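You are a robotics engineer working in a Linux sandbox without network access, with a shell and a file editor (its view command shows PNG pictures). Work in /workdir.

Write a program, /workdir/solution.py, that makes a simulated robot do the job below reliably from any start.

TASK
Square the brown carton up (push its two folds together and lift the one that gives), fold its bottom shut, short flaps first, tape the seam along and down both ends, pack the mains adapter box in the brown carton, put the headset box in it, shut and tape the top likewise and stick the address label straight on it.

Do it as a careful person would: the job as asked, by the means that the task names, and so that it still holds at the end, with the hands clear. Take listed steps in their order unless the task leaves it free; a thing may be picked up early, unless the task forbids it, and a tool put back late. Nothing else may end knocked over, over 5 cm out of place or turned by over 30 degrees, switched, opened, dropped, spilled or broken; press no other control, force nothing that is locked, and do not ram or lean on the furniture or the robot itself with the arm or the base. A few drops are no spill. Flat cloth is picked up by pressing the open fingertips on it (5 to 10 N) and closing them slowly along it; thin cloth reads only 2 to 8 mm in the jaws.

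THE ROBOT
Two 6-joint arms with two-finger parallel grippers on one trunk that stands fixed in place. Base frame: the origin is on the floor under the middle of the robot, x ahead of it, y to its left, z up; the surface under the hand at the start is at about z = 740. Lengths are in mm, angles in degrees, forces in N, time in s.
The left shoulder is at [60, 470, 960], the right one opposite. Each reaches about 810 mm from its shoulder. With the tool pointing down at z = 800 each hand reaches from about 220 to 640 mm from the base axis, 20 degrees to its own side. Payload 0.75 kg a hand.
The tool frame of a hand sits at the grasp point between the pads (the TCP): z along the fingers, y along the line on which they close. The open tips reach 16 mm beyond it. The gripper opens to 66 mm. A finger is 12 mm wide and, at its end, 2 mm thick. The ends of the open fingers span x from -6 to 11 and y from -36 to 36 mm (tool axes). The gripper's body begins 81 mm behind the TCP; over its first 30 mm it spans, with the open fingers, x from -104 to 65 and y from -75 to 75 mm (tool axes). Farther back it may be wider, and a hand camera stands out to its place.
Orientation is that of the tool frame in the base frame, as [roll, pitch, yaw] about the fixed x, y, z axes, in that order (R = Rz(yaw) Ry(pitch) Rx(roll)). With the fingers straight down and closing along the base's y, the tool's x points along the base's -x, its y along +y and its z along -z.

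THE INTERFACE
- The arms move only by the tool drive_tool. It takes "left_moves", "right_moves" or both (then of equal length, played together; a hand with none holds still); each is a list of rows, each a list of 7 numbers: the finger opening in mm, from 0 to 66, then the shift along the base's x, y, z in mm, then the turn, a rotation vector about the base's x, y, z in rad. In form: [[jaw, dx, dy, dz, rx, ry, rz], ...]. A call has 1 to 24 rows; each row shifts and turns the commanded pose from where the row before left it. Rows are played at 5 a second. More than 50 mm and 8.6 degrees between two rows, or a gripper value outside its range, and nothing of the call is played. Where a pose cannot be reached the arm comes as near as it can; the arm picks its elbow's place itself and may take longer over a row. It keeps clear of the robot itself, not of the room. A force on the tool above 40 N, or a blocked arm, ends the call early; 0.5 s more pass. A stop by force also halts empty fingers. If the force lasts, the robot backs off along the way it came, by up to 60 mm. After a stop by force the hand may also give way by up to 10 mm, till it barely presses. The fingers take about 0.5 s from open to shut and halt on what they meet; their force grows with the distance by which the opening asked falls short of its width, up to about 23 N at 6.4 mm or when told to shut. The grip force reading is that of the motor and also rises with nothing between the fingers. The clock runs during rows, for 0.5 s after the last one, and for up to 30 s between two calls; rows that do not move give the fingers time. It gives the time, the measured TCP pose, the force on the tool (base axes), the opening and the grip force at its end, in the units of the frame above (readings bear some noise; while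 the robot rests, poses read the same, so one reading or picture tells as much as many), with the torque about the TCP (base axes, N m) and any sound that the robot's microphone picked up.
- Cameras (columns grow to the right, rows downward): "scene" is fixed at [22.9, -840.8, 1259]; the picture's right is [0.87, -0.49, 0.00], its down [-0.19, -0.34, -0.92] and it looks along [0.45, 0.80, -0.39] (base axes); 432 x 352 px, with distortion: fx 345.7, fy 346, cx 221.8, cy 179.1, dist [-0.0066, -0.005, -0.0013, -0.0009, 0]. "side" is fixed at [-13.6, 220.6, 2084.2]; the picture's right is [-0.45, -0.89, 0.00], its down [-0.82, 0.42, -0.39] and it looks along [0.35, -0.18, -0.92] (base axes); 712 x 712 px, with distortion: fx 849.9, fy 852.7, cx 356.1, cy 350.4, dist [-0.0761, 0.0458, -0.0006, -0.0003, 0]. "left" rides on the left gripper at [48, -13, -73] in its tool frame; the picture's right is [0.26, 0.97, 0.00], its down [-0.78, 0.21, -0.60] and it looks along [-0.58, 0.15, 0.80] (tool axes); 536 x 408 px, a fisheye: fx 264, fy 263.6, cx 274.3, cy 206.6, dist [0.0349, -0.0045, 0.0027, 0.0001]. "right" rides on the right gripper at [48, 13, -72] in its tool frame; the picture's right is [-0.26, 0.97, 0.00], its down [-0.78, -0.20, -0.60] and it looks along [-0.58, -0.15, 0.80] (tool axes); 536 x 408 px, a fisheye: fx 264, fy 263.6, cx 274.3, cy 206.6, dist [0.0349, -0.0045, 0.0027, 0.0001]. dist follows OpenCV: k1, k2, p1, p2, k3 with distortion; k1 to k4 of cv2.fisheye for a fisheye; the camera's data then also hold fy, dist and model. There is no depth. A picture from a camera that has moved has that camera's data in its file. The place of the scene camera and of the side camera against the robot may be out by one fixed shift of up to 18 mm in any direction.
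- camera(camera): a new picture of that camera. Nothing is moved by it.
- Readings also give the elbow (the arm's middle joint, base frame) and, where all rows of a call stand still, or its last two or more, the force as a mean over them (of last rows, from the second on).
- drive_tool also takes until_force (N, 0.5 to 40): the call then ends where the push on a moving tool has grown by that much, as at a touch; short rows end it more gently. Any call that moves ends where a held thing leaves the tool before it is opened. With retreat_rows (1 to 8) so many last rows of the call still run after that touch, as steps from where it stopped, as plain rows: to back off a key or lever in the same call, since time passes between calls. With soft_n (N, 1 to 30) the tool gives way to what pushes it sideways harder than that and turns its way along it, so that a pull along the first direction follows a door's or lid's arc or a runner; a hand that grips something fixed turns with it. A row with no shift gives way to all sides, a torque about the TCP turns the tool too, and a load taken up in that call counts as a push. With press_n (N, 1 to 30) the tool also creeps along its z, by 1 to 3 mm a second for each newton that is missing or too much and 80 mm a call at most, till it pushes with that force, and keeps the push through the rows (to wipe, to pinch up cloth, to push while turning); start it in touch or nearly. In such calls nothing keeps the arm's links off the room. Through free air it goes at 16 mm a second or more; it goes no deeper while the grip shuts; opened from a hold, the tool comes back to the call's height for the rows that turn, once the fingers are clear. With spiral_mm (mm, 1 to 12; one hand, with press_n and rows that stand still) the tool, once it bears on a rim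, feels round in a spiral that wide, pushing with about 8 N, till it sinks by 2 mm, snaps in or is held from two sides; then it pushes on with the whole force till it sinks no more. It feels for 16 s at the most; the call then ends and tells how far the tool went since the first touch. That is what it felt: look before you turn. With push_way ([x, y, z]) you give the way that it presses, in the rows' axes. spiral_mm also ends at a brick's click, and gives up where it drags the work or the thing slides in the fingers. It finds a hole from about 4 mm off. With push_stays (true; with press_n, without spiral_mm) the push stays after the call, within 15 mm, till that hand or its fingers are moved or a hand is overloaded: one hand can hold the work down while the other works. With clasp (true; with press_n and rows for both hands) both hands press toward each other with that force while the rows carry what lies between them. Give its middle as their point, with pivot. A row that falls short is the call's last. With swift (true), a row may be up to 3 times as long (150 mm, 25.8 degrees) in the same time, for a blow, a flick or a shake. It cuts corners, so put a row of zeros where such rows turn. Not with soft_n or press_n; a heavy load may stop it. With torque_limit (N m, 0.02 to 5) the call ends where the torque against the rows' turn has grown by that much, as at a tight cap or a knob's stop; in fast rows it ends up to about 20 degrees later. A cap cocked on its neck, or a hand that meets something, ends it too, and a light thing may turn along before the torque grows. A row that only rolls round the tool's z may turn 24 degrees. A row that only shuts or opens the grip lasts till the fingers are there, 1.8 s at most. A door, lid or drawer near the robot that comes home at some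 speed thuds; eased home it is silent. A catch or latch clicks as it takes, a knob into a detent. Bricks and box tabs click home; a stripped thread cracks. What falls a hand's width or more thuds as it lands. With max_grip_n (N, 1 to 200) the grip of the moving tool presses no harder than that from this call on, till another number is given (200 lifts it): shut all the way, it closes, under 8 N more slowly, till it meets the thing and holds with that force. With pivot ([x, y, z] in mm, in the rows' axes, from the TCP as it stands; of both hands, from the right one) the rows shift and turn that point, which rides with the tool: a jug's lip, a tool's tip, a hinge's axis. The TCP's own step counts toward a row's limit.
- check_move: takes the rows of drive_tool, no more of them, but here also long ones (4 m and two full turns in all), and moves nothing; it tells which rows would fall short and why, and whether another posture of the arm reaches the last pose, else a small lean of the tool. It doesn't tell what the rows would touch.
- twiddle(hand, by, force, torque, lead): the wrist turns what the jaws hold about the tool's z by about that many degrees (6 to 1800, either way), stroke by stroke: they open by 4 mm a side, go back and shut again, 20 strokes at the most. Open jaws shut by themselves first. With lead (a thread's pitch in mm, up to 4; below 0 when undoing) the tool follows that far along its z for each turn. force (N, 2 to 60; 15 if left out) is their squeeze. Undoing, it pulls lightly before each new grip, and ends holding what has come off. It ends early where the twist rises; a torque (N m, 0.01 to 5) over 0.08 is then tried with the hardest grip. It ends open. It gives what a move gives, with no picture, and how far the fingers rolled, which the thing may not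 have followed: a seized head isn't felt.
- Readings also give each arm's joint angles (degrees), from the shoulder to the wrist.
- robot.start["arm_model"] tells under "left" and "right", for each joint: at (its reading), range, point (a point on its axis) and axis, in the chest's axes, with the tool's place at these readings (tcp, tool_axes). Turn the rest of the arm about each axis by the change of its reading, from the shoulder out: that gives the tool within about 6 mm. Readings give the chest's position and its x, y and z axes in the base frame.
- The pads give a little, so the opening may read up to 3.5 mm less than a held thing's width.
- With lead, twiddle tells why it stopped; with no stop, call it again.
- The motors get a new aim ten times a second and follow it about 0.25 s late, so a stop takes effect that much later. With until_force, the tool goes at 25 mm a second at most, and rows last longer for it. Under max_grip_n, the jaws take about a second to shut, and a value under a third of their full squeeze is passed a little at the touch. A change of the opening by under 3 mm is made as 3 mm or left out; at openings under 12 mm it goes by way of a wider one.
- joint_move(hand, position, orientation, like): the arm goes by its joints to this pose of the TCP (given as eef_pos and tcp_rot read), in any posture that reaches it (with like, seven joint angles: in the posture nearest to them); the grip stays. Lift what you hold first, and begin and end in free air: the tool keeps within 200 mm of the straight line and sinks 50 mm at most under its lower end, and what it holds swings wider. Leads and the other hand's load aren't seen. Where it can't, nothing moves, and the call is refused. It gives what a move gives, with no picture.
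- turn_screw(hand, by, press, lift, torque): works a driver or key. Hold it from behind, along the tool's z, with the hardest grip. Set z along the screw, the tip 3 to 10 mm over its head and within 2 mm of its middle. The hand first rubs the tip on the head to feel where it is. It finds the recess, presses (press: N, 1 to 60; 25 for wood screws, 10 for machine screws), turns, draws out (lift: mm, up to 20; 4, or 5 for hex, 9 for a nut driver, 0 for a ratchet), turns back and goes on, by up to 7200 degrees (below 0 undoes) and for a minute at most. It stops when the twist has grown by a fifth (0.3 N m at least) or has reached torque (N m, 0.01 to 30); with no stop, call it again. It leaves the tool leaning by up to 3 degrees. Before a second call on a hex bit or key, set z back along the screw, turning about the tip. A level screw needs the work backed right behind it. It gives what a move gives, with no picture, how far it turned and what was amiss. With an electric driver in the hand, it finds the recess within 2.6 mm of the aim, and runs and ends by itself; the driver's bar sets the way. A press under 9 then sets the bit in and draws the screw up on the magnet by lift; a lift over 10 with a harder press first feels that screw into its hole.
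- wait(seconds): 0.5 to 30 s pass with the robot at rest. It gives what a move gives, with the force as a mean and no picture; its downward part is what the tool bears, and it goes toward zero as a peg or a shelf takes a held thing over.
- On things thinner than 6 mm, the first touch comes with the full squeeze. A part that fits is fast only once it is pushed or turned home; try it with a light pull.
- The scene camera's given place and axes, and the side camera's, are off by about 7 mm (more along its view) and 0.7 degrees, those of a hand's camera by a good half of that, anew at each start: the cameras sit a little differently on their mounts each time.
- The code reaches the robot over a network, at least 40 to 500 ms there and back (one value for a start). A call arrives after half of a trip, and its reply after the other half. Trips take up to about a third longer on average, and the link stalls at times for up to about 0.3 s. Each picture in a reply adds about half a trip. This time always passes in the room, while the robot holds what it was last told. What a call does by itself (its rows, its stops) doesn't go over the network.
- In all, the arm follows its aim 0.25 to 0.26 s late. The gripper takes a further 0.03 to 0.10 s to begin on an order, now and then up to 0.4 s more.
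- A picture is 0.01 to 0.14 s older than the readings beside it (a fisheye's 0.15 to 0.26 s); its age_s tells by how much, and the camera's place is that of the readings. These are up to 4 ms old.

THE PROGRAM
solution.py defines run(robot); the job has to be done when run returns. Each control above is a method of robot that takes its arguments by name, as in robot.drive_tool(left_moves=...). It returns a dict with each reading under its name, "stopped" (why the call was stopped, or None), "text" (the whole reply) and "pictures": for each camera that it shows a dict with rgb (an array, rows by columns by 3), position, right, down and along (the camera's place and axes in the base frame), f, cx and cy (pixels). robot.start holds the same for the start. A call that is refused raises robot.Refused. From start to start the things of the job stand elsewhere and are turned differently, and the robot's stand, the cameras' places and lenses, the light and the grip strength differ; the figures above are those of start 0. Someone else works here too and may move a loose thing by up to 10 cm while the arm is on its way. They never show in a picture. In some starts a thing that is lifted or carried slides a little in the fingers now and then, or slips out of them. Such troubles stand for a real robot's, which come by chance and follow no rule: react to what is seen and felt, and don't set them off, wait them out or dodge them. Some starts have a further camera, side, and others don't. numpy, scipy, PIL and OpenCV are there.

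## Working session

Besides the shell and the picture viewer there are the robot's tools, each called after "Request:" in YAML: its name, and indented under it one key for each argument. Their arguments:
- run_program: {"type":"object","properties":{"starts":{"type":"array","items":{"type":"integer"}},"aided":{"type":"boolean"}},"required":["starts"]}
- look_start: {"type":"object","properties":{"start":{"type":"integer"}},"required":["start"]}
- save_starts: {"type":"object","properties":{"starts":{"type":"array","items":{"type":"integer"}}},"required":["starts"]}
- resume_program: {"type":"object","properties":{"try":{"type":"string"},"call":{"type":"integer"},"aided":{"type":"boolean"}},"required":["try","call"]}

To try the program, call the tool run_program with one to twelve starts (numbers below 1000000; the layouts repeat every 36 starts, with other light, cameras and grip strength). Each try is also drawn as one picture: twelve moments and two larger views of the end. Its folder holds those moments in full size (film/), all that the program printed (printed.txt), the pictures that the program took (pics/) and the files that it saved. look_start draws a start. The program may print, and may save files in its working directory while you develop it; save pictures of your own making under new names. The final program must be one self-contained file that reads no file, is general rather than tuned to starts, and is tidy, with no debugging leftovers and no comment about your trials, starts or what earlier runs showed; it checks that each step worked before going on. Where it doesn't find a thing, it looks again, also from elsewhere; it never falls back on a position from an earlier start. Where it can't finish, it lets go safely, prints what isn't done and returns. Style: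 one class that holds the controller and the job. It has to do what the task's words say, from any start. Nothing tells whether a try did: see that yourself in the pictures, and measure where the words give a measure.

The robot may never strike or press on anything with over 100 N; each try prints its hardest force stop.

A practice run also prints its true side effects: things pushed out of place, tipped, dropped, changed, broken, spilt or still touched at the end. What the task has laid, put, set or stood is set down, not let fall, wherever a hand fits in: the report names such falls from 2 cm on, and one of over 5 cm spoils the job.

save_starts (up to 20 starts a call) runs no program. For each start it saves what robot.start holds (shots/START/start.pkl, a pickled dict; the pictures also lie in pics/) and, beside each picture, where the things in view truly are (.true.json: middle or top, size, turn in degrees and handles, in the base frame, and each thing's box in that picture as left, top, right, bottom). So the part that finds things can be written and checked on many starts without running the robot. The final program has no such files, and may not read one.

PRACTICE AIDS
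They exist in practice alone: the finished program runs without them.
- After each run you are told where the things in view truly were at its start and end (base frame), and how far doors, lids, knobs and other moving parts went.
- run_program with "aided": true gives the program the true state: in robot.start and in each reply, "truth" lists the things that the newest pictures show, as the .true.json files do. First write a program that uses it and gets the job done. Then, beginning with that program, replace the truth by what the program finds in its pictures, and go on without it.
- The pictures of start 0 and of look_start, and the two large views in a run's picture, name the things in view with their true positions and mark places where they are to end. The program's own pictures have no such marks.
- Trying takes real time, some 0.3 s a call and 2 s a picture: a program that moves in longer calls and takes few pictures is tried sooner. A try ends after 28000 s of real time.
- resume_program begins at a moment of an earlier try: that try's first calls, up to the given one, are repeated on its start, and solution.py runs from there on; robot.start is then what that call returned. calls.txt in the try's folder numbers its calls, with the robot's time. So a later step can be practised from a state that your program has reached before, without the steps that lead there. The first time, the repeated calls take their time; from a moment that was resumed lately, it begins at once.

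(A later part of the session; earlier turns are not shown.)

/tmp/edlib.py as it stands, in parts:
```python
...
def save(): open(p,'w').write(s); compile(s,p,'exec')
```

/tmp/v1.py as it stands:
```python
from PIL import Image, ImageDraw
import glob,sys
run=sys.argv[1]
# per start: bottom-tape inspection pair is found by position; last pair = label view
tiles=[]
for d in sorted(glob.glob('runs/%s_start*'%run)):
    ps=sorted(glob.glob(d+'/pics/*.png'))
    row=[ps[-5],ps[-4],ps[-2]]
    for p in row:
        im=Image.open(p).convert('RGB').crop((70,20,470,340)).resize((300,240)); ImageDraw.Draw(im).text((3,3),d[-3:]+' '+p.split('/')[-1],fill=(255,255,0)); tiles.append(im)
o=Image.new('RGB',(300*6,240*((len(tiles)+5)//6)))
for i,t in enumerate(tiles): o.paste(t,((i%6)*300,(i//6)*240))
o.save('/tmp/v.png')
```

```bash
cd /workdir && python3 /tmp/v1.py 105; for n in 296 299 288 248 293; do echo $n $(ls runs/105_start$n/pics | grep png | sed 's/_left.png/l/;s/_right.png/r/' | tr '\n' ' ' | cut -c55-); done; grep -n "def close_in" -A32 src/main.py; grep -n "def find" -A62 src/main.py
```

```text
296 0r 014l 015r 018l 019r 023l 024r 028l 029r 034l 049l 050r 054l 055r 071l 072r 088l 089r 093l 094r 104l 105r 108l 109r 118l 119r 122l 141l 148l 157r 160r 165r 178r 212r 216l 217r 221l 222r 229l 230r 245l 246r 249l 250r 256l 257r 262l 265l 278l 281l 282r 286l 289l 302l 306l 307r 310l 311r 318l 319r 322l 340l 346l 354r 358r 362r 380l 381r 388l 396r 399r 404r 416r 447r 452l 453r 458l 481l 482r
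299 0r 014l 015r 019l 020r 024l 025r 029l 030r 035l 050l 051r 055l 056r 076l 077r 092l 093r 097l 098r 108l 109r 112l 113r 122l 123r 126l 145l 152l 161r 164r 169r 182r 216r 220l 221r 225l 226r 233l 234r 249l 250r 253l 254r 260l 261r 266l 269l 272l 285l 288l 289r 293l 296l 311l 312r 316l 321l 324l 327l 341l 344l 345r 348l 349r 357l 358r 361l 378l 384l 393r 396r 400r 413r 445r 449l 450r 456l 479l 480r
288 0r 013l 014r 018l 019r 022l 023r 028l 029r 034l 049l 050r 059l 060r 064l 065r 084l 085r 100l 101r 104l 105r 115l 116r 120l 121r 129l 130r 134l 153l 160l 169r 172r 177r 190r 224r 228l 229r 232l 233r 241l 242r 256l 257r 261l 262r 268l 269r 273l 276l 289l 293l 294r 298l 301l 316l 317r 321l 324l 328l 341l 344l 345r 348l 349r 357l 358r 361l 378l 384l 393r 396r 400r 413r 444r 448l 449r 455l 478l 479r
248 0r 013l 014r 018l 019r 023l 024r 028l 029r 034l 051l 052r 057l 060l 075l 076r 085l 086r 094l 095r 099l 100r 115l 116r 131l 132r 135l 136r 145l 146r 150l 151r 159l 160r 163l 181l 188l 196r 200r 203r 215r 247r 250l 251r 254l 255r 262l 263r 278l 279r 282l 283r 289l 290r 294l 298l 310l 314l 315r 319l 323l 339l 340r 344l 348l 362l 365l 366r 369l 370r 378l 379r 382l 399l 405l 413r 416r 419r 431r 461r 464l 465r 470l 494l 495r
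293 1r 015l 016r 020l 021r 025l 026r 030l 031r 037l 051l 052r 062l 063r 072l 074r 078l 079r 096l 097r 112l 113r 117l 118r 127l 128r 132l 133r 141l 142r 146l 164l 171l 180r 183r 188r 201r 234r 239l 240r 243l 244r 252l 253r 267l 268r 271l 272r 279l 280r 284l 287l 300l 303l 304r 308l 312l 324l 328l 329r 332l 333r 340l 341r 344l 362l 368l 376r 379r 384r 396r 427r 432l 433r 438l 461l 462r
876:    def close_in(self, name, hand, hover):
877-        """Bring a hand to hover() until a look from there finds the thing where it was thought to be."""
878-        for _ in range(4):
879-            self.swing(**{hand: hover()})
880-            if self.look_for(name, hand):
881-                return
882-        raise RuntimeError(f"the {name} does not stay in one place")
883-
884-    # ---------------------------------------------------------------- erecting the carton
885-
886-    def drag_motion(self, shift):
887-        """Slide the flat carton under the fingertips of the nearer hand, or of both if it is to turn."""
888-        now = self.carton[:3]
889-        hands = HANDS if shift[2] else [HANDS[int(2 * now[1] + shift[1] < 0)]]
890-        floor = dict.fromkeys(hands, TABLE + 16)
891-
892-        def press(hand, share, up=0, down=0, pull=0):
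893-            start, point, end = (placed(100 * SIDE[hand] * (len(hands) - 1) * X, now + part * shift, floor[hand])
894-                                 for part in (0, share, 1))
895-            outward = unit((start - SHOULDER[hand]) * vec(1, 1, 0))
896-            return self.pose(point + up * Z + 2 * pull * unit(end - start), frame(lean(outward, 15), -outward), 66,
897-                             pull * unit(end - start) - down * Z)
898-
899-        def drive(*stages, step):
900-            self.move(**{hand: [press(hand, *stage) for stage in stages] for hand in hands}, step=step)
901-
902-        self.swing(*(press(hand, 0, 90) if hand in hands else self.rest_pose(hand) for hand in HANDS))
903-        drive((0, 8), (0, 0, 6), step=15)
904-        floor = {hand: floor[hand] - self.lag(hand)[2] for hand in hands}
905-        drive((0, 0, 6, 3), (1, 0, 6, 3), (1,), (1, 15), step=12)
906-        drive((1, 105), step=30)
907-        for share in (0.5, 1):
908-            self.assume(np.r_[now + share * shift, 2], None)
699:    def find(self, name, views, near=None, floor=TABLE):
700-        """The place of a box, the label or the gun in these views, or None. Notes how it is rolled."""
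701-        best, found = 0, None
702-        rolls = (0,) if name == GUN and not self.gun_astray else ROLLS[name]
703-        for roll in sorted(rolls, key=lambda roll: roll != self.rolled[name]):
704-            place, agree, share = self.search(name, views, near, roll, floor)
705-            least = (30, 0.5) if name == GUN and roll else (15, 0.6 if roll in (0, self.rolled[name]) else 0.8)
706-            if agree > least[0] and share > least[1] and agree * share ** 2 > 1.3 * best:
707-                best, found = agree * share ** 2, (place, roll)
708-                if share > 0.9:
709-                    break
710-        if found is None:
711-            return None
712-        place, self.rolled[name] = found
713-        return place
714-
715-    def search(self, name, views, near, roll, floor):
716-        """The best fit of a thing that is rolled so: where it was last, or else on any patch of its colour."""
717-        def shape(place):
718-            return self.thing_shape(name, place, roll, floor)
719-
720-        if near is not None:
721-            place, agree, share = self.fit(views, shape, near, vec(20, 20, 12))
722-            if agree > 15 and share > 0.75:
723-                return place, agree, share
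724-        if name == GUN:
725-            mark = self.on_gun((HANDLE if roll else HUB).mean(0), NOUGHT, roll)
726-            guesses = [np.r_[middle - (rot(Z, yaw) @ mark)[:2], yaw]
727-                       for middle in self.blobs(views, "blue", mark[2], 1500, 8000) for yaw in range(-180, 180, 10)]
728-        else:
729-            colour, z = ("white", LABEL_Z + floor - TABLE) if name == LABEL else (BOXES[name][0], floor + 25)
730-            guesses = [np.r_[middle, yaw] for middle in self.blobs(views, colour, z, 2000, 12000)
731-                       for yaw in range(-90, 90, 15)]
732-        if near is not None:
733-            guesses = [guess for guess in guesses if norm(guess[:2] - near[:2]) < 180]
734-        return self.locate(views, shape, guesses, vec(20, 20, 12), 6 if name == LABEL else 3)
735-
736-    def calibrate(self, views):
737-        """Find the errors of the joint readings and camera mounts from views of the flat carton."""
738-        def shape(values):
739-            return self.carton_shape(np.r_[values[:3], 2, np.zeros(4)])
740-
741-        def eye(view, values):
742-            return self.eye(view, values[3:15] if view["hand"] == "left" else values[15:27])
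743-
744-        for hand in HANDS:
745-            shift, agree, _ = self.fit(
746-                [view for view in views if view["hand"] == hand],
747-                lambda _: [("dark", FINGER_END), ("dark", FINGER_END * vec(1, -1, 1))], np.zeros(3), vec(4, 4, 4),
748-                (30, 24, 14, 8, 5, 4), lambda _, values: self.remounted(hand, np.r_[values[:3], 0, 0, 0]), 0.05)
749-            self.expect(agree > 100, f"the {hand} camera does not show the fingers")
750-            self.mount[hand] = self.remounted(hand, np.r_[shift, 0, 0, 0])
751-        errors = vec(1.2, 0.4, 0.5, 3, 3, 3, 0.4, 0.4, 0.4, 0.4, 0.4, 0.4)
752-        values, agree, share = self.fit(views, shape, np.r_[self.carton[:3], np.zeros(24)],
753-                                        np.r_[40, 40, 10, errors, errors], (50, 40, 28, 18, 12, 8, 5, 4, 4), eye)
754-        self.expect(agree > 200 and share > 0.7, "the flat carton's outline is not clear")
755-        for hand, error in zip(HANDS, values[3:].reshape(2, 12)):
756-            self.mount[hand] = self.remounted(hand, error[6:])
757-            self.offset[hand], self.aim[hand] = self.offset[hand] + error[:6], self.aim[hand] + error[:6]
758-        self.assume(np.r_[values[:3], 2], None)
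759-
760:    def find_flat_carton(self, views):
761-        def shape(place):
762-            return self.carton_shape(np.r_[place, 2, np.zeros(4)])
763-
764-        guesses = [np.r_[middle + shift, yaw] for middle in self.blobs(views, "card", TABLE, 20000, 130000)
765-                   for shift in grid((-40, 0, 40), (-40, 0, 40)) for yaw in range(-170, 0, 20)]
766-        self.expect(guesses, "the carton is not in view")
767-        self.assume(np.r_[max(guesses, key=lambda guess: self.coverage(views, shape(guess))), 2], None)
768-
769-    def map_table(self, views):
770-        """Find the table's front edge, its bare parts and the foot of what stands at its back."""
771-        cells, votes = grid(XS, YS, (TABLE,)), []
772-        for view in views:
773-            eye = self.eye(view)
774-            pixels = np.where(((cells - eye[0]) @ eye[1][:, 2:] > 20), self.project(cells, eye), -9)
775-            votes.append(cv2.remap(self.colour(view, "table"), pixels.reshape(len(XS), -1, 2).astype(np.float32), None,
776-                                   cv2.INTER_LINEAR))
777-        votes = np.array(votes)
778-        bare = cv2.morphologyEx((votes.max(0) > 0.5).astype(np.uint8), cv2.MORPH_OPEN, np.ones((3, 3), np.uint8))
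779-        columns = bare.sum(0) > 8
780-        self.expect(columns.any(), "the table is not in view")
781-        self.edge = float(np.percentile(XS[bare.argmax(0)][columns], 30))
782-        near = {name: (np.hypot(*(cells[:, :2] - place[:2]).T) < (75 if name in BOXES else 110)).reshape(bare.shape)
783-                for name, place in self.things.items()}
784-        corners = np.vstack([part for _, part in self.carton_shape(self.carton)])[:, :2]
785-        outline = cv2.convexHull(((corners - (XS[0], YS[0])) / 10)[:, ::-1].round().astype(np.int32))
786-        under = cv2.fillConvexPoly(np.zeros_like(bare), outline, 1) > 0
787-        hidden = (bare == 0) & ~under & (votes.sum(0) < -0.5) & (XS[:, None] > self.edge + 300) & columns
788-        self.bare = bare > 0
789-        for name, covered in near.items():
790-            hidden &= ~covered
791-            self.bare |= covered & ~under & (XS[:, None] > self.edge) & columns & (name in BOXES)
792-        hidden = cv2.morphologyEx(hidden.astype(np.uint8), cv2.MORPH_OPEN, np.ones((5, 7), np.uint8))
793-        self.backdrop = np.where(hidden.any(0), XS[hidden.argmax(0)] - 5, 1000)
794-
795-    def survey(self):
796-        """Look over the table, calibrate the arms on the flat carton and find the things."""
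797-        views = []
798-        for hand in HANDS:
799-            self.anchor(hand, self.viewpoint(hand, vec(420, -190 * SIDE[hand], TABLE), 15 * SIDE[hand], 15, 410))
800-        views += self.snap(*HANDS)
801-        self.find_flat_carton(views)
802-        middle = self.at(0, 0, 0)
803-        for left, right in (((vec(560, 100, TABLE), -30, 25, 400), (vec(470, -520, TABLE), 0, 15, 400)),
804-                            ((middle, -80, 42, 420), (vec(640, -330, TABLE), 15, 32, 400)),
805-                            ((vec(620, -60, TABLE), -35, 42, 430), (middle, 85, 42, 420)),
806-                            ((middle, -50, 32, 380, 55), (middle, 75, 35, 400, -55)),
807-                            ((middle, -85, 38, 400, -50), (middle, 40, 25, 360, 50))):
808-            self.swing(self.viewpoint("left", *left), self.viewpoint("right", *right))
809-            views += self.snap(*HANDS)
810-        self.calibrate(views)
811-        for name in (ADAPTER, HEADSET, LABEL, GUN):
812-            place = self.find(name, views)
813-            if place is not None:
814-                self.things[name] = place
815-        self.map_table(views)
816-
817-    def viewpoints(self, hands, target, distance, tilt, change=0):
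818-        """Poses from which hands see a target from their own side, or from so far round it."""
819-        poses = {}
820-        for hand in hands:
821-            way = target - SHOULDER[hand]
822-            poses[hand] = self.viewpoint(hand, target, math.degrees(math.atan2(way[1], way[0])) + SIDE[hand] * change,
```

View /tmp/v.png

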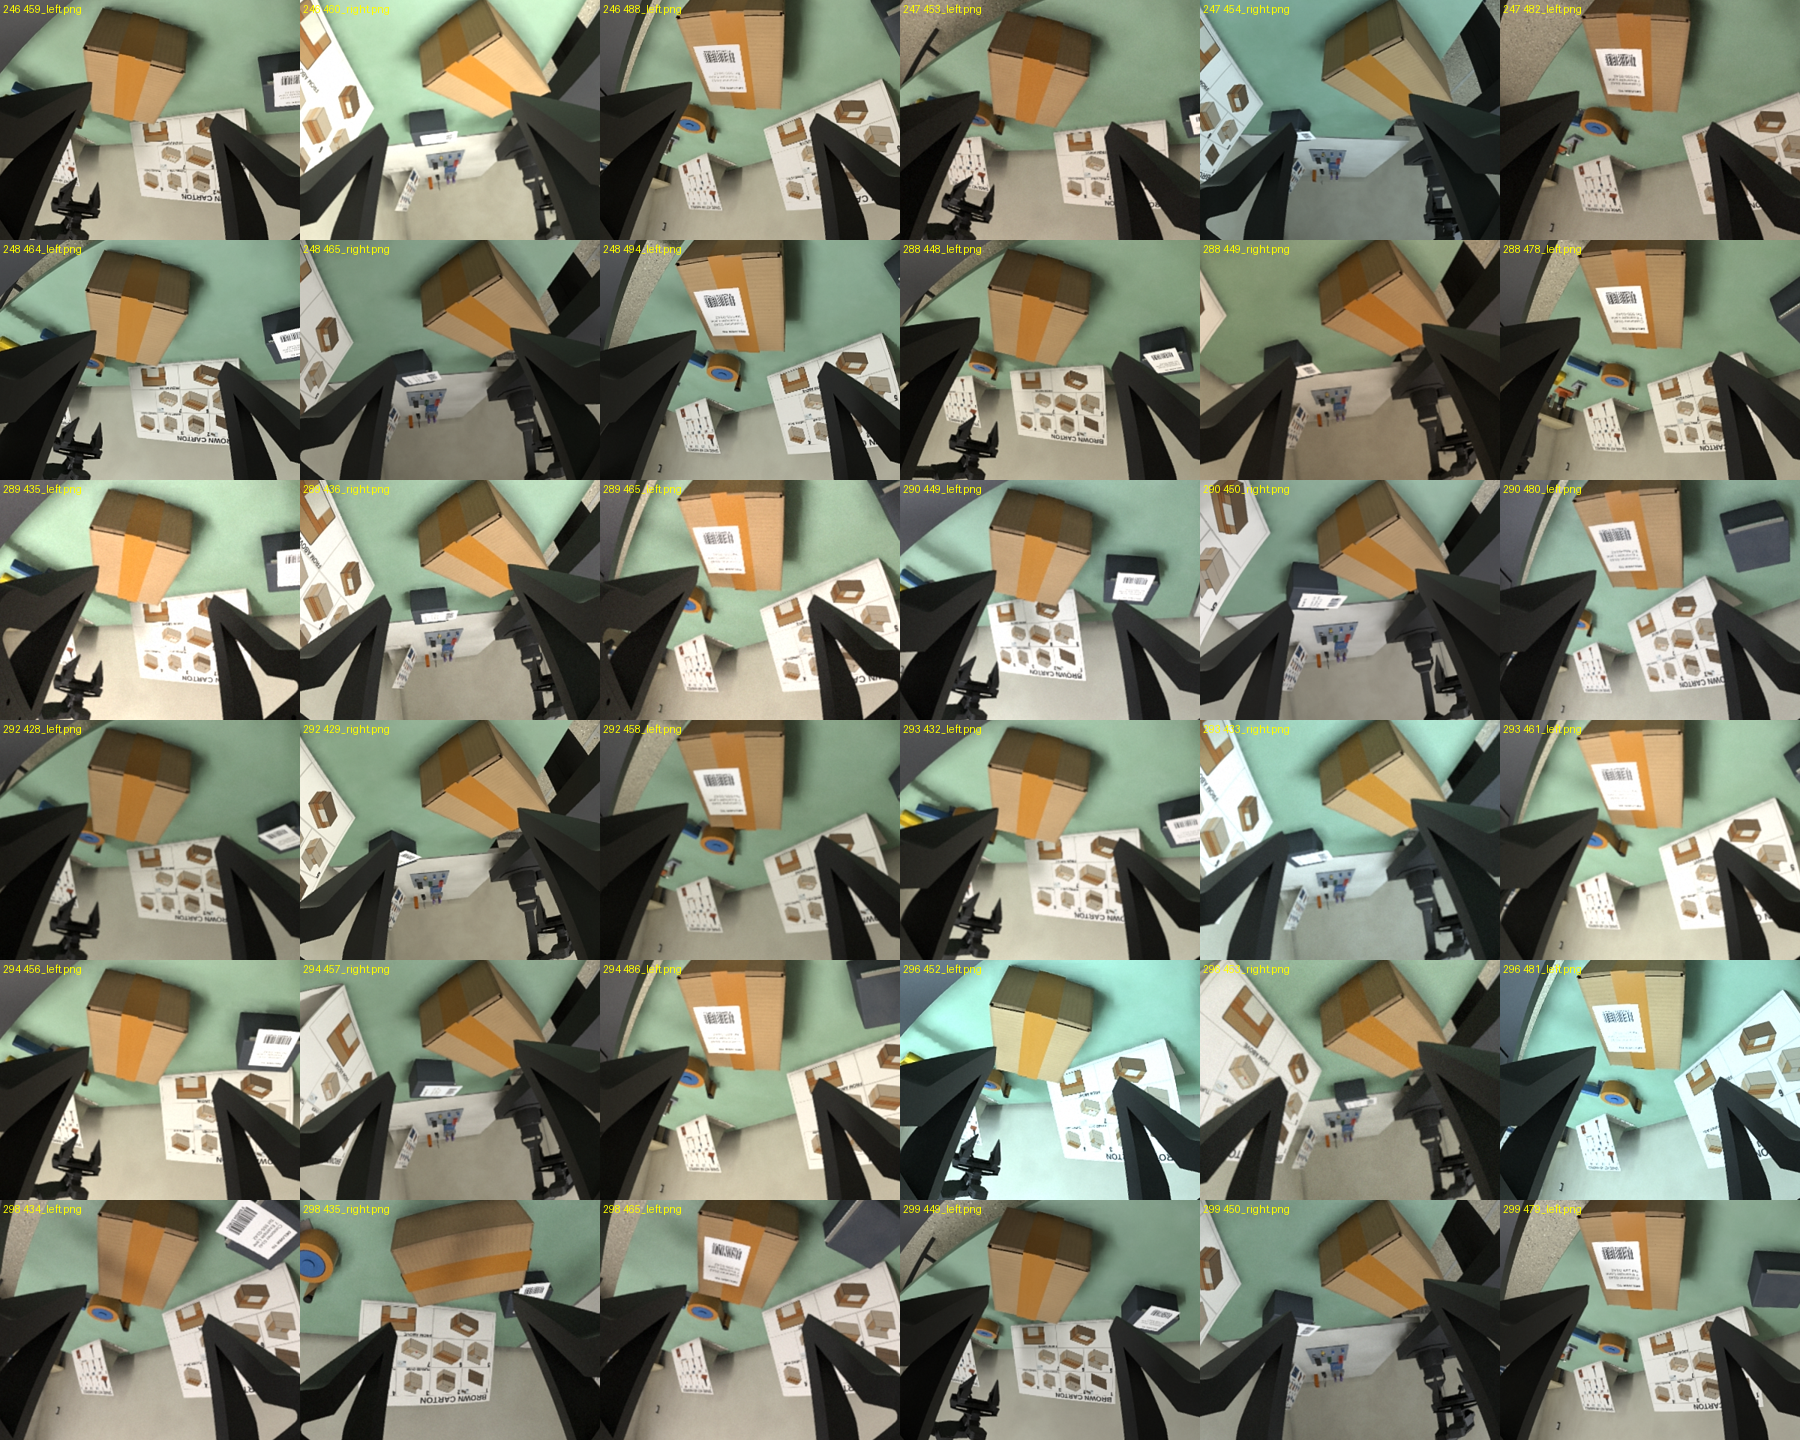

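```bash
cd /workdir && cmp solution.py src/main_104.py && echo same && wc -l solution.py && ls | head -50 && ls -d */105_* 2>/dev/null | head -20
```

```text
same
1824 solution.py
__pycache__
pics
runs
shots
solution.py
src
start0
tools
view
runs/105_start246
runs/105_start247
runs/105_start248
runs/105_start288
runs/105_start289
runs/105_start290
runs/105_start292
runs/105_start293
runs/105_start294
runs/105_start296
runs/105_start298
runs/105_start299
```

```bash
cd /workdir && for s in 293 296 299; do echo "== $s"; ls runs/105_start$s; ls runs/105_start$s/pics | tr '\n' ' '; echo; cat runs/105_start$s/printed.txt | head -60; done
```

```text
== 293
calls.txt
film
film.png
pics
printed.txt
solution.py
000_left.json 000_left.png 000_right.json 000_right.png 000_scene.json 000_scene.png 000_side.json 000_side.png 004_left.json 004_left.png 005_right.json 005_right.png 010_left.json 010_left.png 011_right.json 011_right.png 015_left.json 015_left.png 016_right.json 016_right.png 020_left.json 020_left.png 021_right.json 021_right.png 025_left.json 025_left.png 026_right.json 026_right.png 030_left.json 030_left.png 031_right.json 031_right.png 037_left.json 037_left.png 051_left.json 051_left.png 052_right.json 052_right.png 062_left.json 062_left.png 063_right.json 063_right.png 072_left.json 072_left.png 074_right.json 074_right.png 078_left.json 078_left.png 079_right.json 079_right.png 096_left.json 096_left.png 097_right.json 097_right.png 112_left.json 112_left.png 113_right.json 113_right.png 117_left.json 117_left.png 118_right.json 118_right.png 127_left.json 127_left.png 128_right.json 128_right.png 132_left.json 132_left.png 133_right.json 133_right.png 141_left.json 141_left.png 142_right.json 142_right.png 146_left.json 146_left.png 164_left.json 164_left.png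 171_left.json 171_left.png 180_right.json 180_right.png 183_right.json 183_right.png 188_right.json 188_right.png 201_right.json 201_right.png 234_right.json 234_right.png 239_left.json 239_left.png 240_right.json 240_right.png 243_left.json 243_left.png 244_right.json 244_right.png 252_left.json 252_left.png 253_right.json 253_right.png 267_left.json 267_left.png 268_right.json 268_right.png 271_left.json 271_left.png 272_right.json 272_right.png 279_left.json 279_left.png 280_right.json 280_right.png 284_left.json 284_left.png 287_left.json 287_left.png 300_left.json 300_left.png 303_left.json 303_left.png 304_right.json 304_right.png 308_left.json 308_left.png 312_left.json 312_left.png 324_left.json 324_left.png 328_left.json 328_left.png 329_right.json 329_right.png 332_left.json 332_left.png 333_right.json 333_right.png 340_left.json 340_left.png 341_right.json 341_right.png 344_left.json 344_left.png 362_left.json 362_left.png 368_left.json 368_left.png 376_right.json 376_right.png 379_right.json 379_right.png 384_right.json 384_right.png 396_right.json 396_right.png 427_right.json 427_right.png 432_left.json 432_left.png 433_right.json 433_right.png 438_left.json 438_left.png 461_left.json 461_left.png 462_right.json 462_right.png 
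The job is done.
== 296
calls.txt
film
film.png
pics
printed.txt
solution.py
000_left.json 000_left.png 000_right.json 000_right.png 000_scene.json 000_scene.png 000_side.json 000_side.png 004_left.json 004_left.png 005_right.json 005_right.png 009_left.json 009_left.png 010_right.json 010_right.png 014_left.json 014_left.png 015_right.json 015_right.png 018_left.json 018_left.png 019_right.json 019_right.png 023_left.json 023_left.png 024_right.json 024_right.png 028_left.json 028_left.png 029_right.json 029_right.png 034_left.json 034_left.png 049_left.json 049_left.png 050_right.json 050_right.png 054_left.json 054_left.png 055_right.json 055_right.png 071_left.json 071_left.png 072_right.json 072_right.png 088_left.json 088_left.png 089_right.json 089_right.png 093_left.json 093_left.png 094_right.json 094_right.png 104_left.json 104_left.png 105_right.json 105_right.png 108_left.json 108_left.png 109_right.json 109_right.png 118_left.json 118_left.png 119_right.json 119_right.png 122_left.json 122_left.png 141_left.json 141_left.png 148_left.json 148_left.png 157_right.json 157_right.png 160_right.json 160_right.png 165_right.json 165_right.png 178_right.json 178_right.png 212_right.json 212_right.png 216_left.json 216_left.png 217_right.json 217_right.png 221_left.json 221_left.png 222_right.json 222_right.png 229_left.json 229_left.png 230_right.json 230_right.png 245_left.json 245_left.png 246_right.json 246_right.png 249_left.json 249_left.png 250_right.json 250_right.png 256_left.json 256_left.png 257_right.json 257_right.png 262_left.json 262_left.png 265_left.json 265_left.png 278_left.json 278_left.png 281_left.json 281_left.png 282_right.json 282_right.png 286_left.json 286_left.png 289_left.json 289_left.png 302_left.json 302_left.png 306_left.json 306_left.png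 307_right.json 307_right.png 310_left.json 310_left.png 311_right.json 311_right.png 318_left.json 318_left.png 319_right.json 319_right.png 322_left.json 322_left.png 340_left.json 340_left.png 346_left.json 346_left.png 354_right.json 354_right.png 358_right.json 358_right.png 362_right.json 362_right.png 380_left.json 380_left.png 381_right.json 381_right.png 388_left.json 388_left.png 396_right.json 396_right.png 399_right.json 399_right.png 404_right.json 404_right.png 416_right.json 416_right.png 447_right.json 447_right.png 452_left.json 452_left.png 453_right.json 453_right.png 458_left.json 458_left.png 481_left.json 481_left.png 482_right.json 482_right.png 
Could not shut and tape the top: a move was cut short (stopped in row 10 (right hand): the held thing left the tool; the commanded pose is now the measured one).
The job is done.
== 299
calls.txt
film
film.png
pics
printed.txt
solution.py
000_left.json 000_left.png 000_right.json 000_right.png 000_scene.json 000_scene.png 000_side.json 000_side.png 004_left.json 004_left.png 005_right.json 005_right.png 009_left.json 009_left.png 010_right.json 010_right.png 014_left.json 014_left.png 015_right.json 015_right.png 019_left.json 019_left.png 020_right.json 020_right.png 024_left.json 024_left.png 025_right.json 025_right.png 029_left.json 029_left.png 030_right.json 030_right.png 035_left.json 035_left.png 050_left.json 050_left.png 051_right.json 051_right.png 055_left.json 055_left.png 056_right.json 056_right.png 076_left.json 076_left.png 077_right.json 077_right.png 092_left.json 092_left.png 093_right.json 093_right.png 097_left.json 097_left.png 098_right.json 098_right.png 108_left.json 108_left.png 109_right.json 109_right.png 112_left.json 112_left.png 113_right.json 113_right.png 122_left.json 122_left.png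 123_right.json 123_right.png 126_left.json 126_left.png 145_left.json 145_left.png 152_left.json 152_left.png 161_right.json 161_right.png 164_right.json 164_right.png 169_right.json 169_right.png 182_right.json 182_right.png 216_right.json 216_right.png 220_left.json 220_left.png 221_right.json 221_right.png 225_left.json 225_left.png 226_right.json 226_right.png 233_left.json 233_left.png 234_right.json 234_right.png 249_left.json 249_left.png 250_right.json 250_right.png 253_left.json 253_left.png 254_right.json 254_right.png 260_left.json 260_left.png 261_right.json 261_right.png 266_left.json 266_left.png 269_left.json 269_left.png 272_left.json 272_left.png 285_left.json 285_left.png 288_left.json 288_left.png 289_right.json 289_right.png 293_left.json 293_left.png 296_left.json 296_left.png 311_left.json 311_left.png 312_right.json 312_right.png 316_left.json 316_left.png 321_left.json 321_left.png 324_left.json 324_left.png 327_left.json 327_left.png 341_left.json 341_left.png 344_left.json 344_left.png 345_right.json 345_right.png 348_left.json 348_left.png 349_right.json 349_right.png 357_left.json 357_left.png 358_right.json 358_right.png 361_left.json 361_left.png 378_left.json 378_left.png 384_left.json 384_left.png 393_right.json 393_right.png 396_right.json 396_right.png 400_right.json 400_right.png 413_right.json 413_right.png 445_right.json 445_right.png 449_left.json 449_left.png 450_right.json 450_right.png 456_left.json 456_left.png 479_left.json 479_left.png 480_right.json 480_right.png 
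Could not pack the headset box: the headset box is not between the fingers.
The job is done.
```

```bash
cd /workdir && grep -n "def " solution.py | sed -n 1,200p
```

```text
17:def vec(*values):
21:def sin(angle):
25:def cos(angle):
29:def cross(a, b):
33:def norm(v):
37:def unit(v):
41:def heading(yaw):
45:def lean(toward, tilt):
50:def rot(axis, angle):
56:def rotvec(matrix):
60:def frame(z, x):
67:def wrap(angle, period=360):
71:def grid(*axes):
75:def disc(x, y, radius, *levels):
79:def placed(points, place, z):
136:    def __init__(self, robot):
157:    def links(hand, q):
169:    def tool(self, hand, q=None):
173:    def joints(self, hand):
176:    def fingertip(self, hand):
180:    def gap(self, hand):
183:    def margin(self, hand, q):
187:    def solve(self, hand, point, axes, part, like=None):
208:    def command(self, hand, q, push):
212:        def torques(point, force):
232:    def pose(point, axes, jaw, force=NOUGHT, part=TIP):
236:    def shifted(self, hand, shift, jaw=None):
240:    def lag(self, hand):
247:    def note(self, reply):
251:    def resync(self, hand):
256:    def anchor(self, hand, waypoint):
265:    def play(self, paths, **options):
279:    def row(self, hand, q, jaw, push):
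288:    def move(self, left=None, right=None, step=30, turn=6, **options):
316:    def smoothed(paths):
325:    def both(self, waypoint, stages, **options):
329:    def ease(self, *hands):
333:    def swing(self, left=None, right=None):
351:    def arch(self, hand, goal):
354:        def curve(height):
357:        def cost(height):
363:    def settle(self):
366:    def rest_pose(self, hand):
370:    def expect(condition, trouble):
376:    def hand_points(self, hand, q, jaw, load=()):
384:    def clearances(self, points, with_carton=False):
409:    def crowding(name, room):
413:    def imagine(self, hand, waypoint, like):
421:    def rehearse(self, motion, limit=math.inf, ignore=(), with_carton=False, beside=None, parking=math.inf):
439:    def choose(self, options, motion, dislike=lambda option: 0, **rehearsal):
451:    def assume(self, carton, top):
464:    def at(self, a, b, z):
469:    def set_up_camera(self, hand):
479:    def viewpoint(self, hand, target, yaw, tilt, distance, roll=0):
487:    def snap(self, *hands):
496:    def develop(self, hand, rgb, read):
509:    def colour(view, name):
511:        def vivid(strength, least):
534:    def eye(self, view, error=np.zeros(12)):
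541:    def remounted(self, hand, error):
548:    def project(points, eye, wobble=np.zeros(6)):
553:    def outlines(parts, pixels):
565:    def coverage(self, views, parts):
573:    def edges(self, view, parts, pixels, reach):
602:    def fit(self, views, shape, guess, spread, reaches=(24, 14, 8, 5, 4, 4), eye=None, wobble=1):
637:    def locate(self, views, shape, guesses, spread, tries=3):
643:    def blobs(self, views, colour, z, least, most):
660:    def carton_shape(self, carton):
683:    def size(self, name, roll=None):
688:    def on_gun(points, place, roll):
692:    def thing_shape(self, name, place, roll, floor):
699:    def find(self, name, views, near=None, floor=TABLE):
715:    def search(self, name, views, near, roll, floor):
717:        def shape(place):
736:    def calibrate(self, views):
738:        def shape(values):
741:        def eye(view, values):
760:    def find_flat_carton(self, views):
761:        def shape(place):
769:    def map_table(self, views):
795:    def survey(self):
817:    def viewpoints(self, hands, target, distance, tilt, change=0):
826:    def fit_carton(self, views, skew=2, long=2, short=2):
828:        def promise(option):
842:    def look_at_carton(self, hands=HANDS, **doubt):
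855:    def glance(self, hands=HANDS, **doubt):
863:    def look_for(self, name, hand):
876:    def close_in(self, name, hand, hover):
886:    def drag_motion(self, shift):
892:        def press(hand, share, up=0, down=0, pull=0):
899:        def drive(*stages, step):
910:    def push_folds(self, twist, height=2.6, force=19):
917:        def at_fold(hand, skew, push, out=0, up=0):
927:        def span():
965:    def stand_motion(self, grasp, to=None):
971:        def lying(angle):
975:        def raised(angle):
978:        def grip(point, axes, jaw, back=0):
999:    def square_motion(self, to):
1001:        def pinch(hand, middle, yaw, skew, jaw, up=0, out=0):
1022:    def fold_short_flaps(self, to):
1024:        def on_flap(hand, carton, fold, jaw, tilt=0, radius=46, up=0, centred=False):
1046:    def on_long_flap(self, side, a, fold, radius):
1050:    def pinch_long_flap(self, side, fold, jaw, roll, down=0, back=0):
1055:    def fold_long_flaps(self):
1058:        def over_short_flaps(z, jaw, a, back=0, roll=16):
1062:        def on_far_flap(fold, up=0, force=0):
1066:        def on_near_flap(fold, up=0, force=0):
1070:        def pinch(side, *stages, step=8):
1073:        def take(side):
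1080:        def bend(side, *folds):
1126:    def astride_seam(self, a, z, force=0, b=0):
1132:    def gun_grip(pitch, u=-40, depth=0):
1136:    def at_gun(self, twist, jaw, up=0, tip=0, tilt=0):
1144:    def gun_twist(self):
1145:        def motion(twist):
1151:    def topple_motion(self, option):
1157:        def by_handle(share, jaw, back=0):
1168:    def upend_motion(self, option):
1170:        def by_tail(place, side, tip, up=0, back=0, tilt=0, jaw=0):
1189:    def right_gun(self):
1204:    def take_gun(self):
1221:    def measure_grip(self):
1223:        def grip(values):
1227:        def shape(values):
1236:    def put_gun_back(self):
1249:    def roller(self, a, z, pitch, forward=0, down=0):
1259:    def tape_motion(self):
1263:        def roll(*stages, step):
1268:        def feel(axis, *stages):
1277:        def from_afar(a, b, z, force=0):
1305:    def carry_motion(self, to):
1307:        def clasp(hand, place, z, out, force=0):
1321:    def flip_motion(self):
1323:        def clasp(hand, z, roll, out, force=0, pitch=14):
1344:    def splay_motion(self):
1346:        def pinch(hand, fold, jaw, back=0, force=0):
1361:    def at_box(self, name, grasp, z, jaw, more=0):
1370:    def pick_motion(self, name, grasp):
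1374:    def box_grasp(self, name, behinds):
1376:        def dislike(grasp):
1385:    def pick_cost(self, name, **rehearsal):
1390:    def take_box(self, name, behinds):
1403:    def park_motion(self, name, place):
1411:    def pack_motion(self, name):
1413:        def inside(a, z, jaw, more=0):
1429:    def on_label(point, yaw, pitch, twist, jaw):
1434:    def at_feeder(self, grasp, back, up, jaw):
1439:    def pull_label(self, grasp):
1448:    def lay_label(self, twist):
1452:        def held(rise, pitch, jaw=0, up=0, back=0):
1468:    def finger_on_top(self, a, b, z, force=0, jaw=0):
1471:    def press_label(self, a, b):
1479:    def settle_on(self, name, options, motion, best, scale, **rehearsal):
1485:    def places(self, ys, *yaws):
1488:    def plan_opening(self, **rehearsal):
1490:        def motion(option):
1500:    def fold_grasp(self):
1504:    def plan_standing(self, shift, **rehearsal):
1505:        def motion(place):
1513:    def make_plan(self):
1515:        def closing(place):
1523:        def bottom(place):
1527:        def packing(place):
1536:        def top(place):
1548:    def parking_place(self, name, room):
1550:        def is_free(place):
1564:    def park(self, name, place):
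1571:    def clear_the_way(self):
1584:    def open_carton(self):
1601:    def stand_carton(self):
1610:    def square_carton(self):
1615:    def shut_short_flaps(self, place):
1620:    def tape_tint(self, views, points):
1631:    def inspect_tape(self):
1643:    def is_taped(self):
1648:    def shut_and_tape(self):
1665:    def turn_over(self):
1672:    def open_mouth(self):
1676:    def is_packed(self, name):
1682:    def pack(self, name):
1693:    def label_grasp(self):
1700:    def make_room_for_label(self):
1702:        def motion(place):
1715:    def label_on_carton(self):
1725:    def stick_label(self):
1744:    def withdraw(self):
1771:    def recover(self):
1776:    def finish(self):
1786:    def attempt(self, name, step):
1794:    def steps(self):
1810:    def run(self):
1823:def run(robot):
```

```bash
cd /workdir && cat > /tmp/sheet.py <<'E'
from PIL import Image, ImageDraw
items=[(293,'312_left'),(293,'324_left'),(293,'328_left'),(296,'289_left'),(296,'302_left'),(296,'306_left'),(299,'327_left'),(299,'341_left'),(299,'344_left')]
W,H=536,408
im=Image.new('RGB',(W*3,H*3))
for i,(s,n) in enumerate(items):
    p=Image.open(f'runs/105_start{s}/pics/{n}.png').convert('RGB')
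    ImageDraw.Draw(p).text((5,5),f'{s} {n}',fill=(255,0,0))
    im.paste(p,((i%3)*W,(i//3)*H))
im.save('view/pack_check.png')
E
python3 /tmp/sheet.py; sed -n 1355,1428p solution.py; sed -n 1670,1693p solution.py
```

```text
        self.both(pinch, [(0, 40), (0, 0), (0, 0), (0, 0)], step=15)
        self.both(pinch, [(15, 0, 0, 4), (30, 0, 0, 6), (42, 0, 0, 6), (30, 0, 0, 3), (16, 0), (16, 30), (16, 30)],
                  step=8)
        self.both(pinch, [(16, 30, 80)])
        self.assume(np.r_[self.carton[:4], -15, 0, -15, 0], UPRIGHT)

    def at_box(self, name, grasp, z, jaw, more=0):
        """The left hand across a box whose foot is at height z. The grasp is the box's place, the hand's
        roll away from what stands beside it, and how far behind its middle the box is held."""
        *middle, yaw, roll, behind = grasp
        ahead, tilt = heading(yaw), 15 * (name == ADAPTER) + more
        aside = max(0, z - TABLE - 30) * sin(roll) * heading(yaw - 90)
        point = vec(*middle, z + self.size(name)[2] - 18) - behind * ahead + aside
        return self.pose(point, rot(ahead, roll) @ frame(lean(ahead, tilt), -ahead), jaw, part=16 * Z)

    def pick_motion(self, name, grasp):
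        self.swing(self.at_box(name, grasp, TABLE + 100, 66))
        self.move([self.at_box(name, grasp, TABLE + z, jaw) for z, jaw in ((50, 66), (0, 66), (170, 0))])

    def box_grasp(self, name, behinds):
        """The grasp by which the hand takes a box most easily; not one that has gone wrong before."""
        def dislike(grasp):
            return (abs(wrap(grasp[2] + 40)) / 200 + abs(grasp[3]) / 3 + abs(grasp[4]) / 15
                    + 8 * sum(norm(grasp - failed) < 8 for failed in self.failed_grasps))

        grasps = [np.r_[self.things[name][:2], wrap(self.things[name][2] + turn), roll, behind]
                  for turn in (0, 180) for roll in (-18, -9, 0, 9, 18) for behind in behinds]
        return self.choose(grasps, lambda grasp: self.pick_motion(name, grasp), dislike, ignore=[name],
                           with_carton=True)[0]

    def pick_cost(self, name, **rehearsal):
        """How hard a box is to take for packing from where it lies beside the carton."""
        return self.rehearse(lambda: self.pick_motion(name, self.box_grasp(name, [BEHIND[name]])),
                             ignore=[name], with_carton=True, **rehearsal)[0]

    def take_box(self, name, behinds):
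        self.close_in(name, "left", lambda: self.at_box(name, self.box_grasp(name, behinds), TABLE + 100, 66))
        grasp = self.box_grasp(name, behinds)
        self.swing(self.at_box(name, grasp, TABLE + 100, 66))
        self.failed_grasps.append(grasp)
        self.move(self.at_box(name, grasp, TABLE + 30, 66), step=15)
        self.move([self.at_box(name, grasp, TABLE, jaw) for jaw in (66, 0, 0, 0)], step=10)
        self.expect(abs(self.gap("left") - self.size(name)[1]) < 8, f"the {name} is not between the fingers")
        self.held["left"], self.behind = name, grasp[4]
        self.move(self.at_box(name, grasp, TABLE + 170, 0), step=12)
        self.expect(self.gap("left") > 20, f"the {name} has not come up")
        self.failed_grasps.pop()

    def park_motion(self, name, place):
        grasp = np.r_[place, 0, self.behind]
        self.swing(self.at_box(name, grasp, TABLE + 130, 0))
        self.move(self.at_box(name, grasp, TABLE + 20, 0))
        self.move([self.at_box(name, grasp, TABLE, jaw) for jaw in (0, 66, 66)], step=8)
        self.held["left"] = None
        self.move(self.at_box(name, grasp, TABLE + 130, 66))

    def pack_motion(self, name):
        """Lower a held box between the flaps and set it down in its half of the carton."""
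        def inside(a, z, jaw, more=0):
            grasp = np.r_[self.at(a, 0, 0)[:2], self.carton[2], 0, BEHIND[name]]
            return self.at_box(name, grasp, TABLE + 7 + z, jaw, more)

        entry, end = (24, 48) if name == ADAPTER else (-48, -56)
        self.swing(inside(entry - 15, 205, 0, 15))
        self.move([inside(entry, 140, 0, 4), inside(entry, 45, 0)], step=15)
        self.move([inside(end, 45, 0), inside(end, 22, 0)], step=8)
        rest = 1 if self.lag("left")[2] > -7 else 32
        self.move([inside(end, rest, jaw) for jaw in (0, 66, 66)], step=8)
        self.held["left"] = None
        self.move([inside(end, 40, 66), inside(entry, 140, 66, 4), inside(entry - 15, 190, 66, 15)], step=15)

    # ---------------------------------------------------------------- label

    @staticmethod
        self.look_at_carton()

    def open_mouth(self):
        self.splay_motion()
        self.look_at_carton(long=10)

    def is_packed(self, name):
        self.swing(self.viewpoint("left", self.at(0, 0, -60), self.carton[2], 10, 330))
        middles = self.blobs(self.snap("left"), BOXES[name][0], TABLE + 40, 1000, 12000)
        axes = rot(Z, self.carton[2])[:2, :2]
        return any((np.abs((middle - self.carton[:2]) @ axes) < (100, 65)).all() for middle in middles)

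    def pack(self, name):
        self.swing(right=self.rest_pose("right"))
        if self.held["left"] != name:
            if self.is_packed(name):
                return
            self.take_box(name, [BEHIND[name]])
        self.pack_motion(name)
        self.expect(self.is_packed(name), f"the {name} is not in the carton")
        del self.things[name]
        self.look_at_carton(long=5)

    def label_grasp(self):
```

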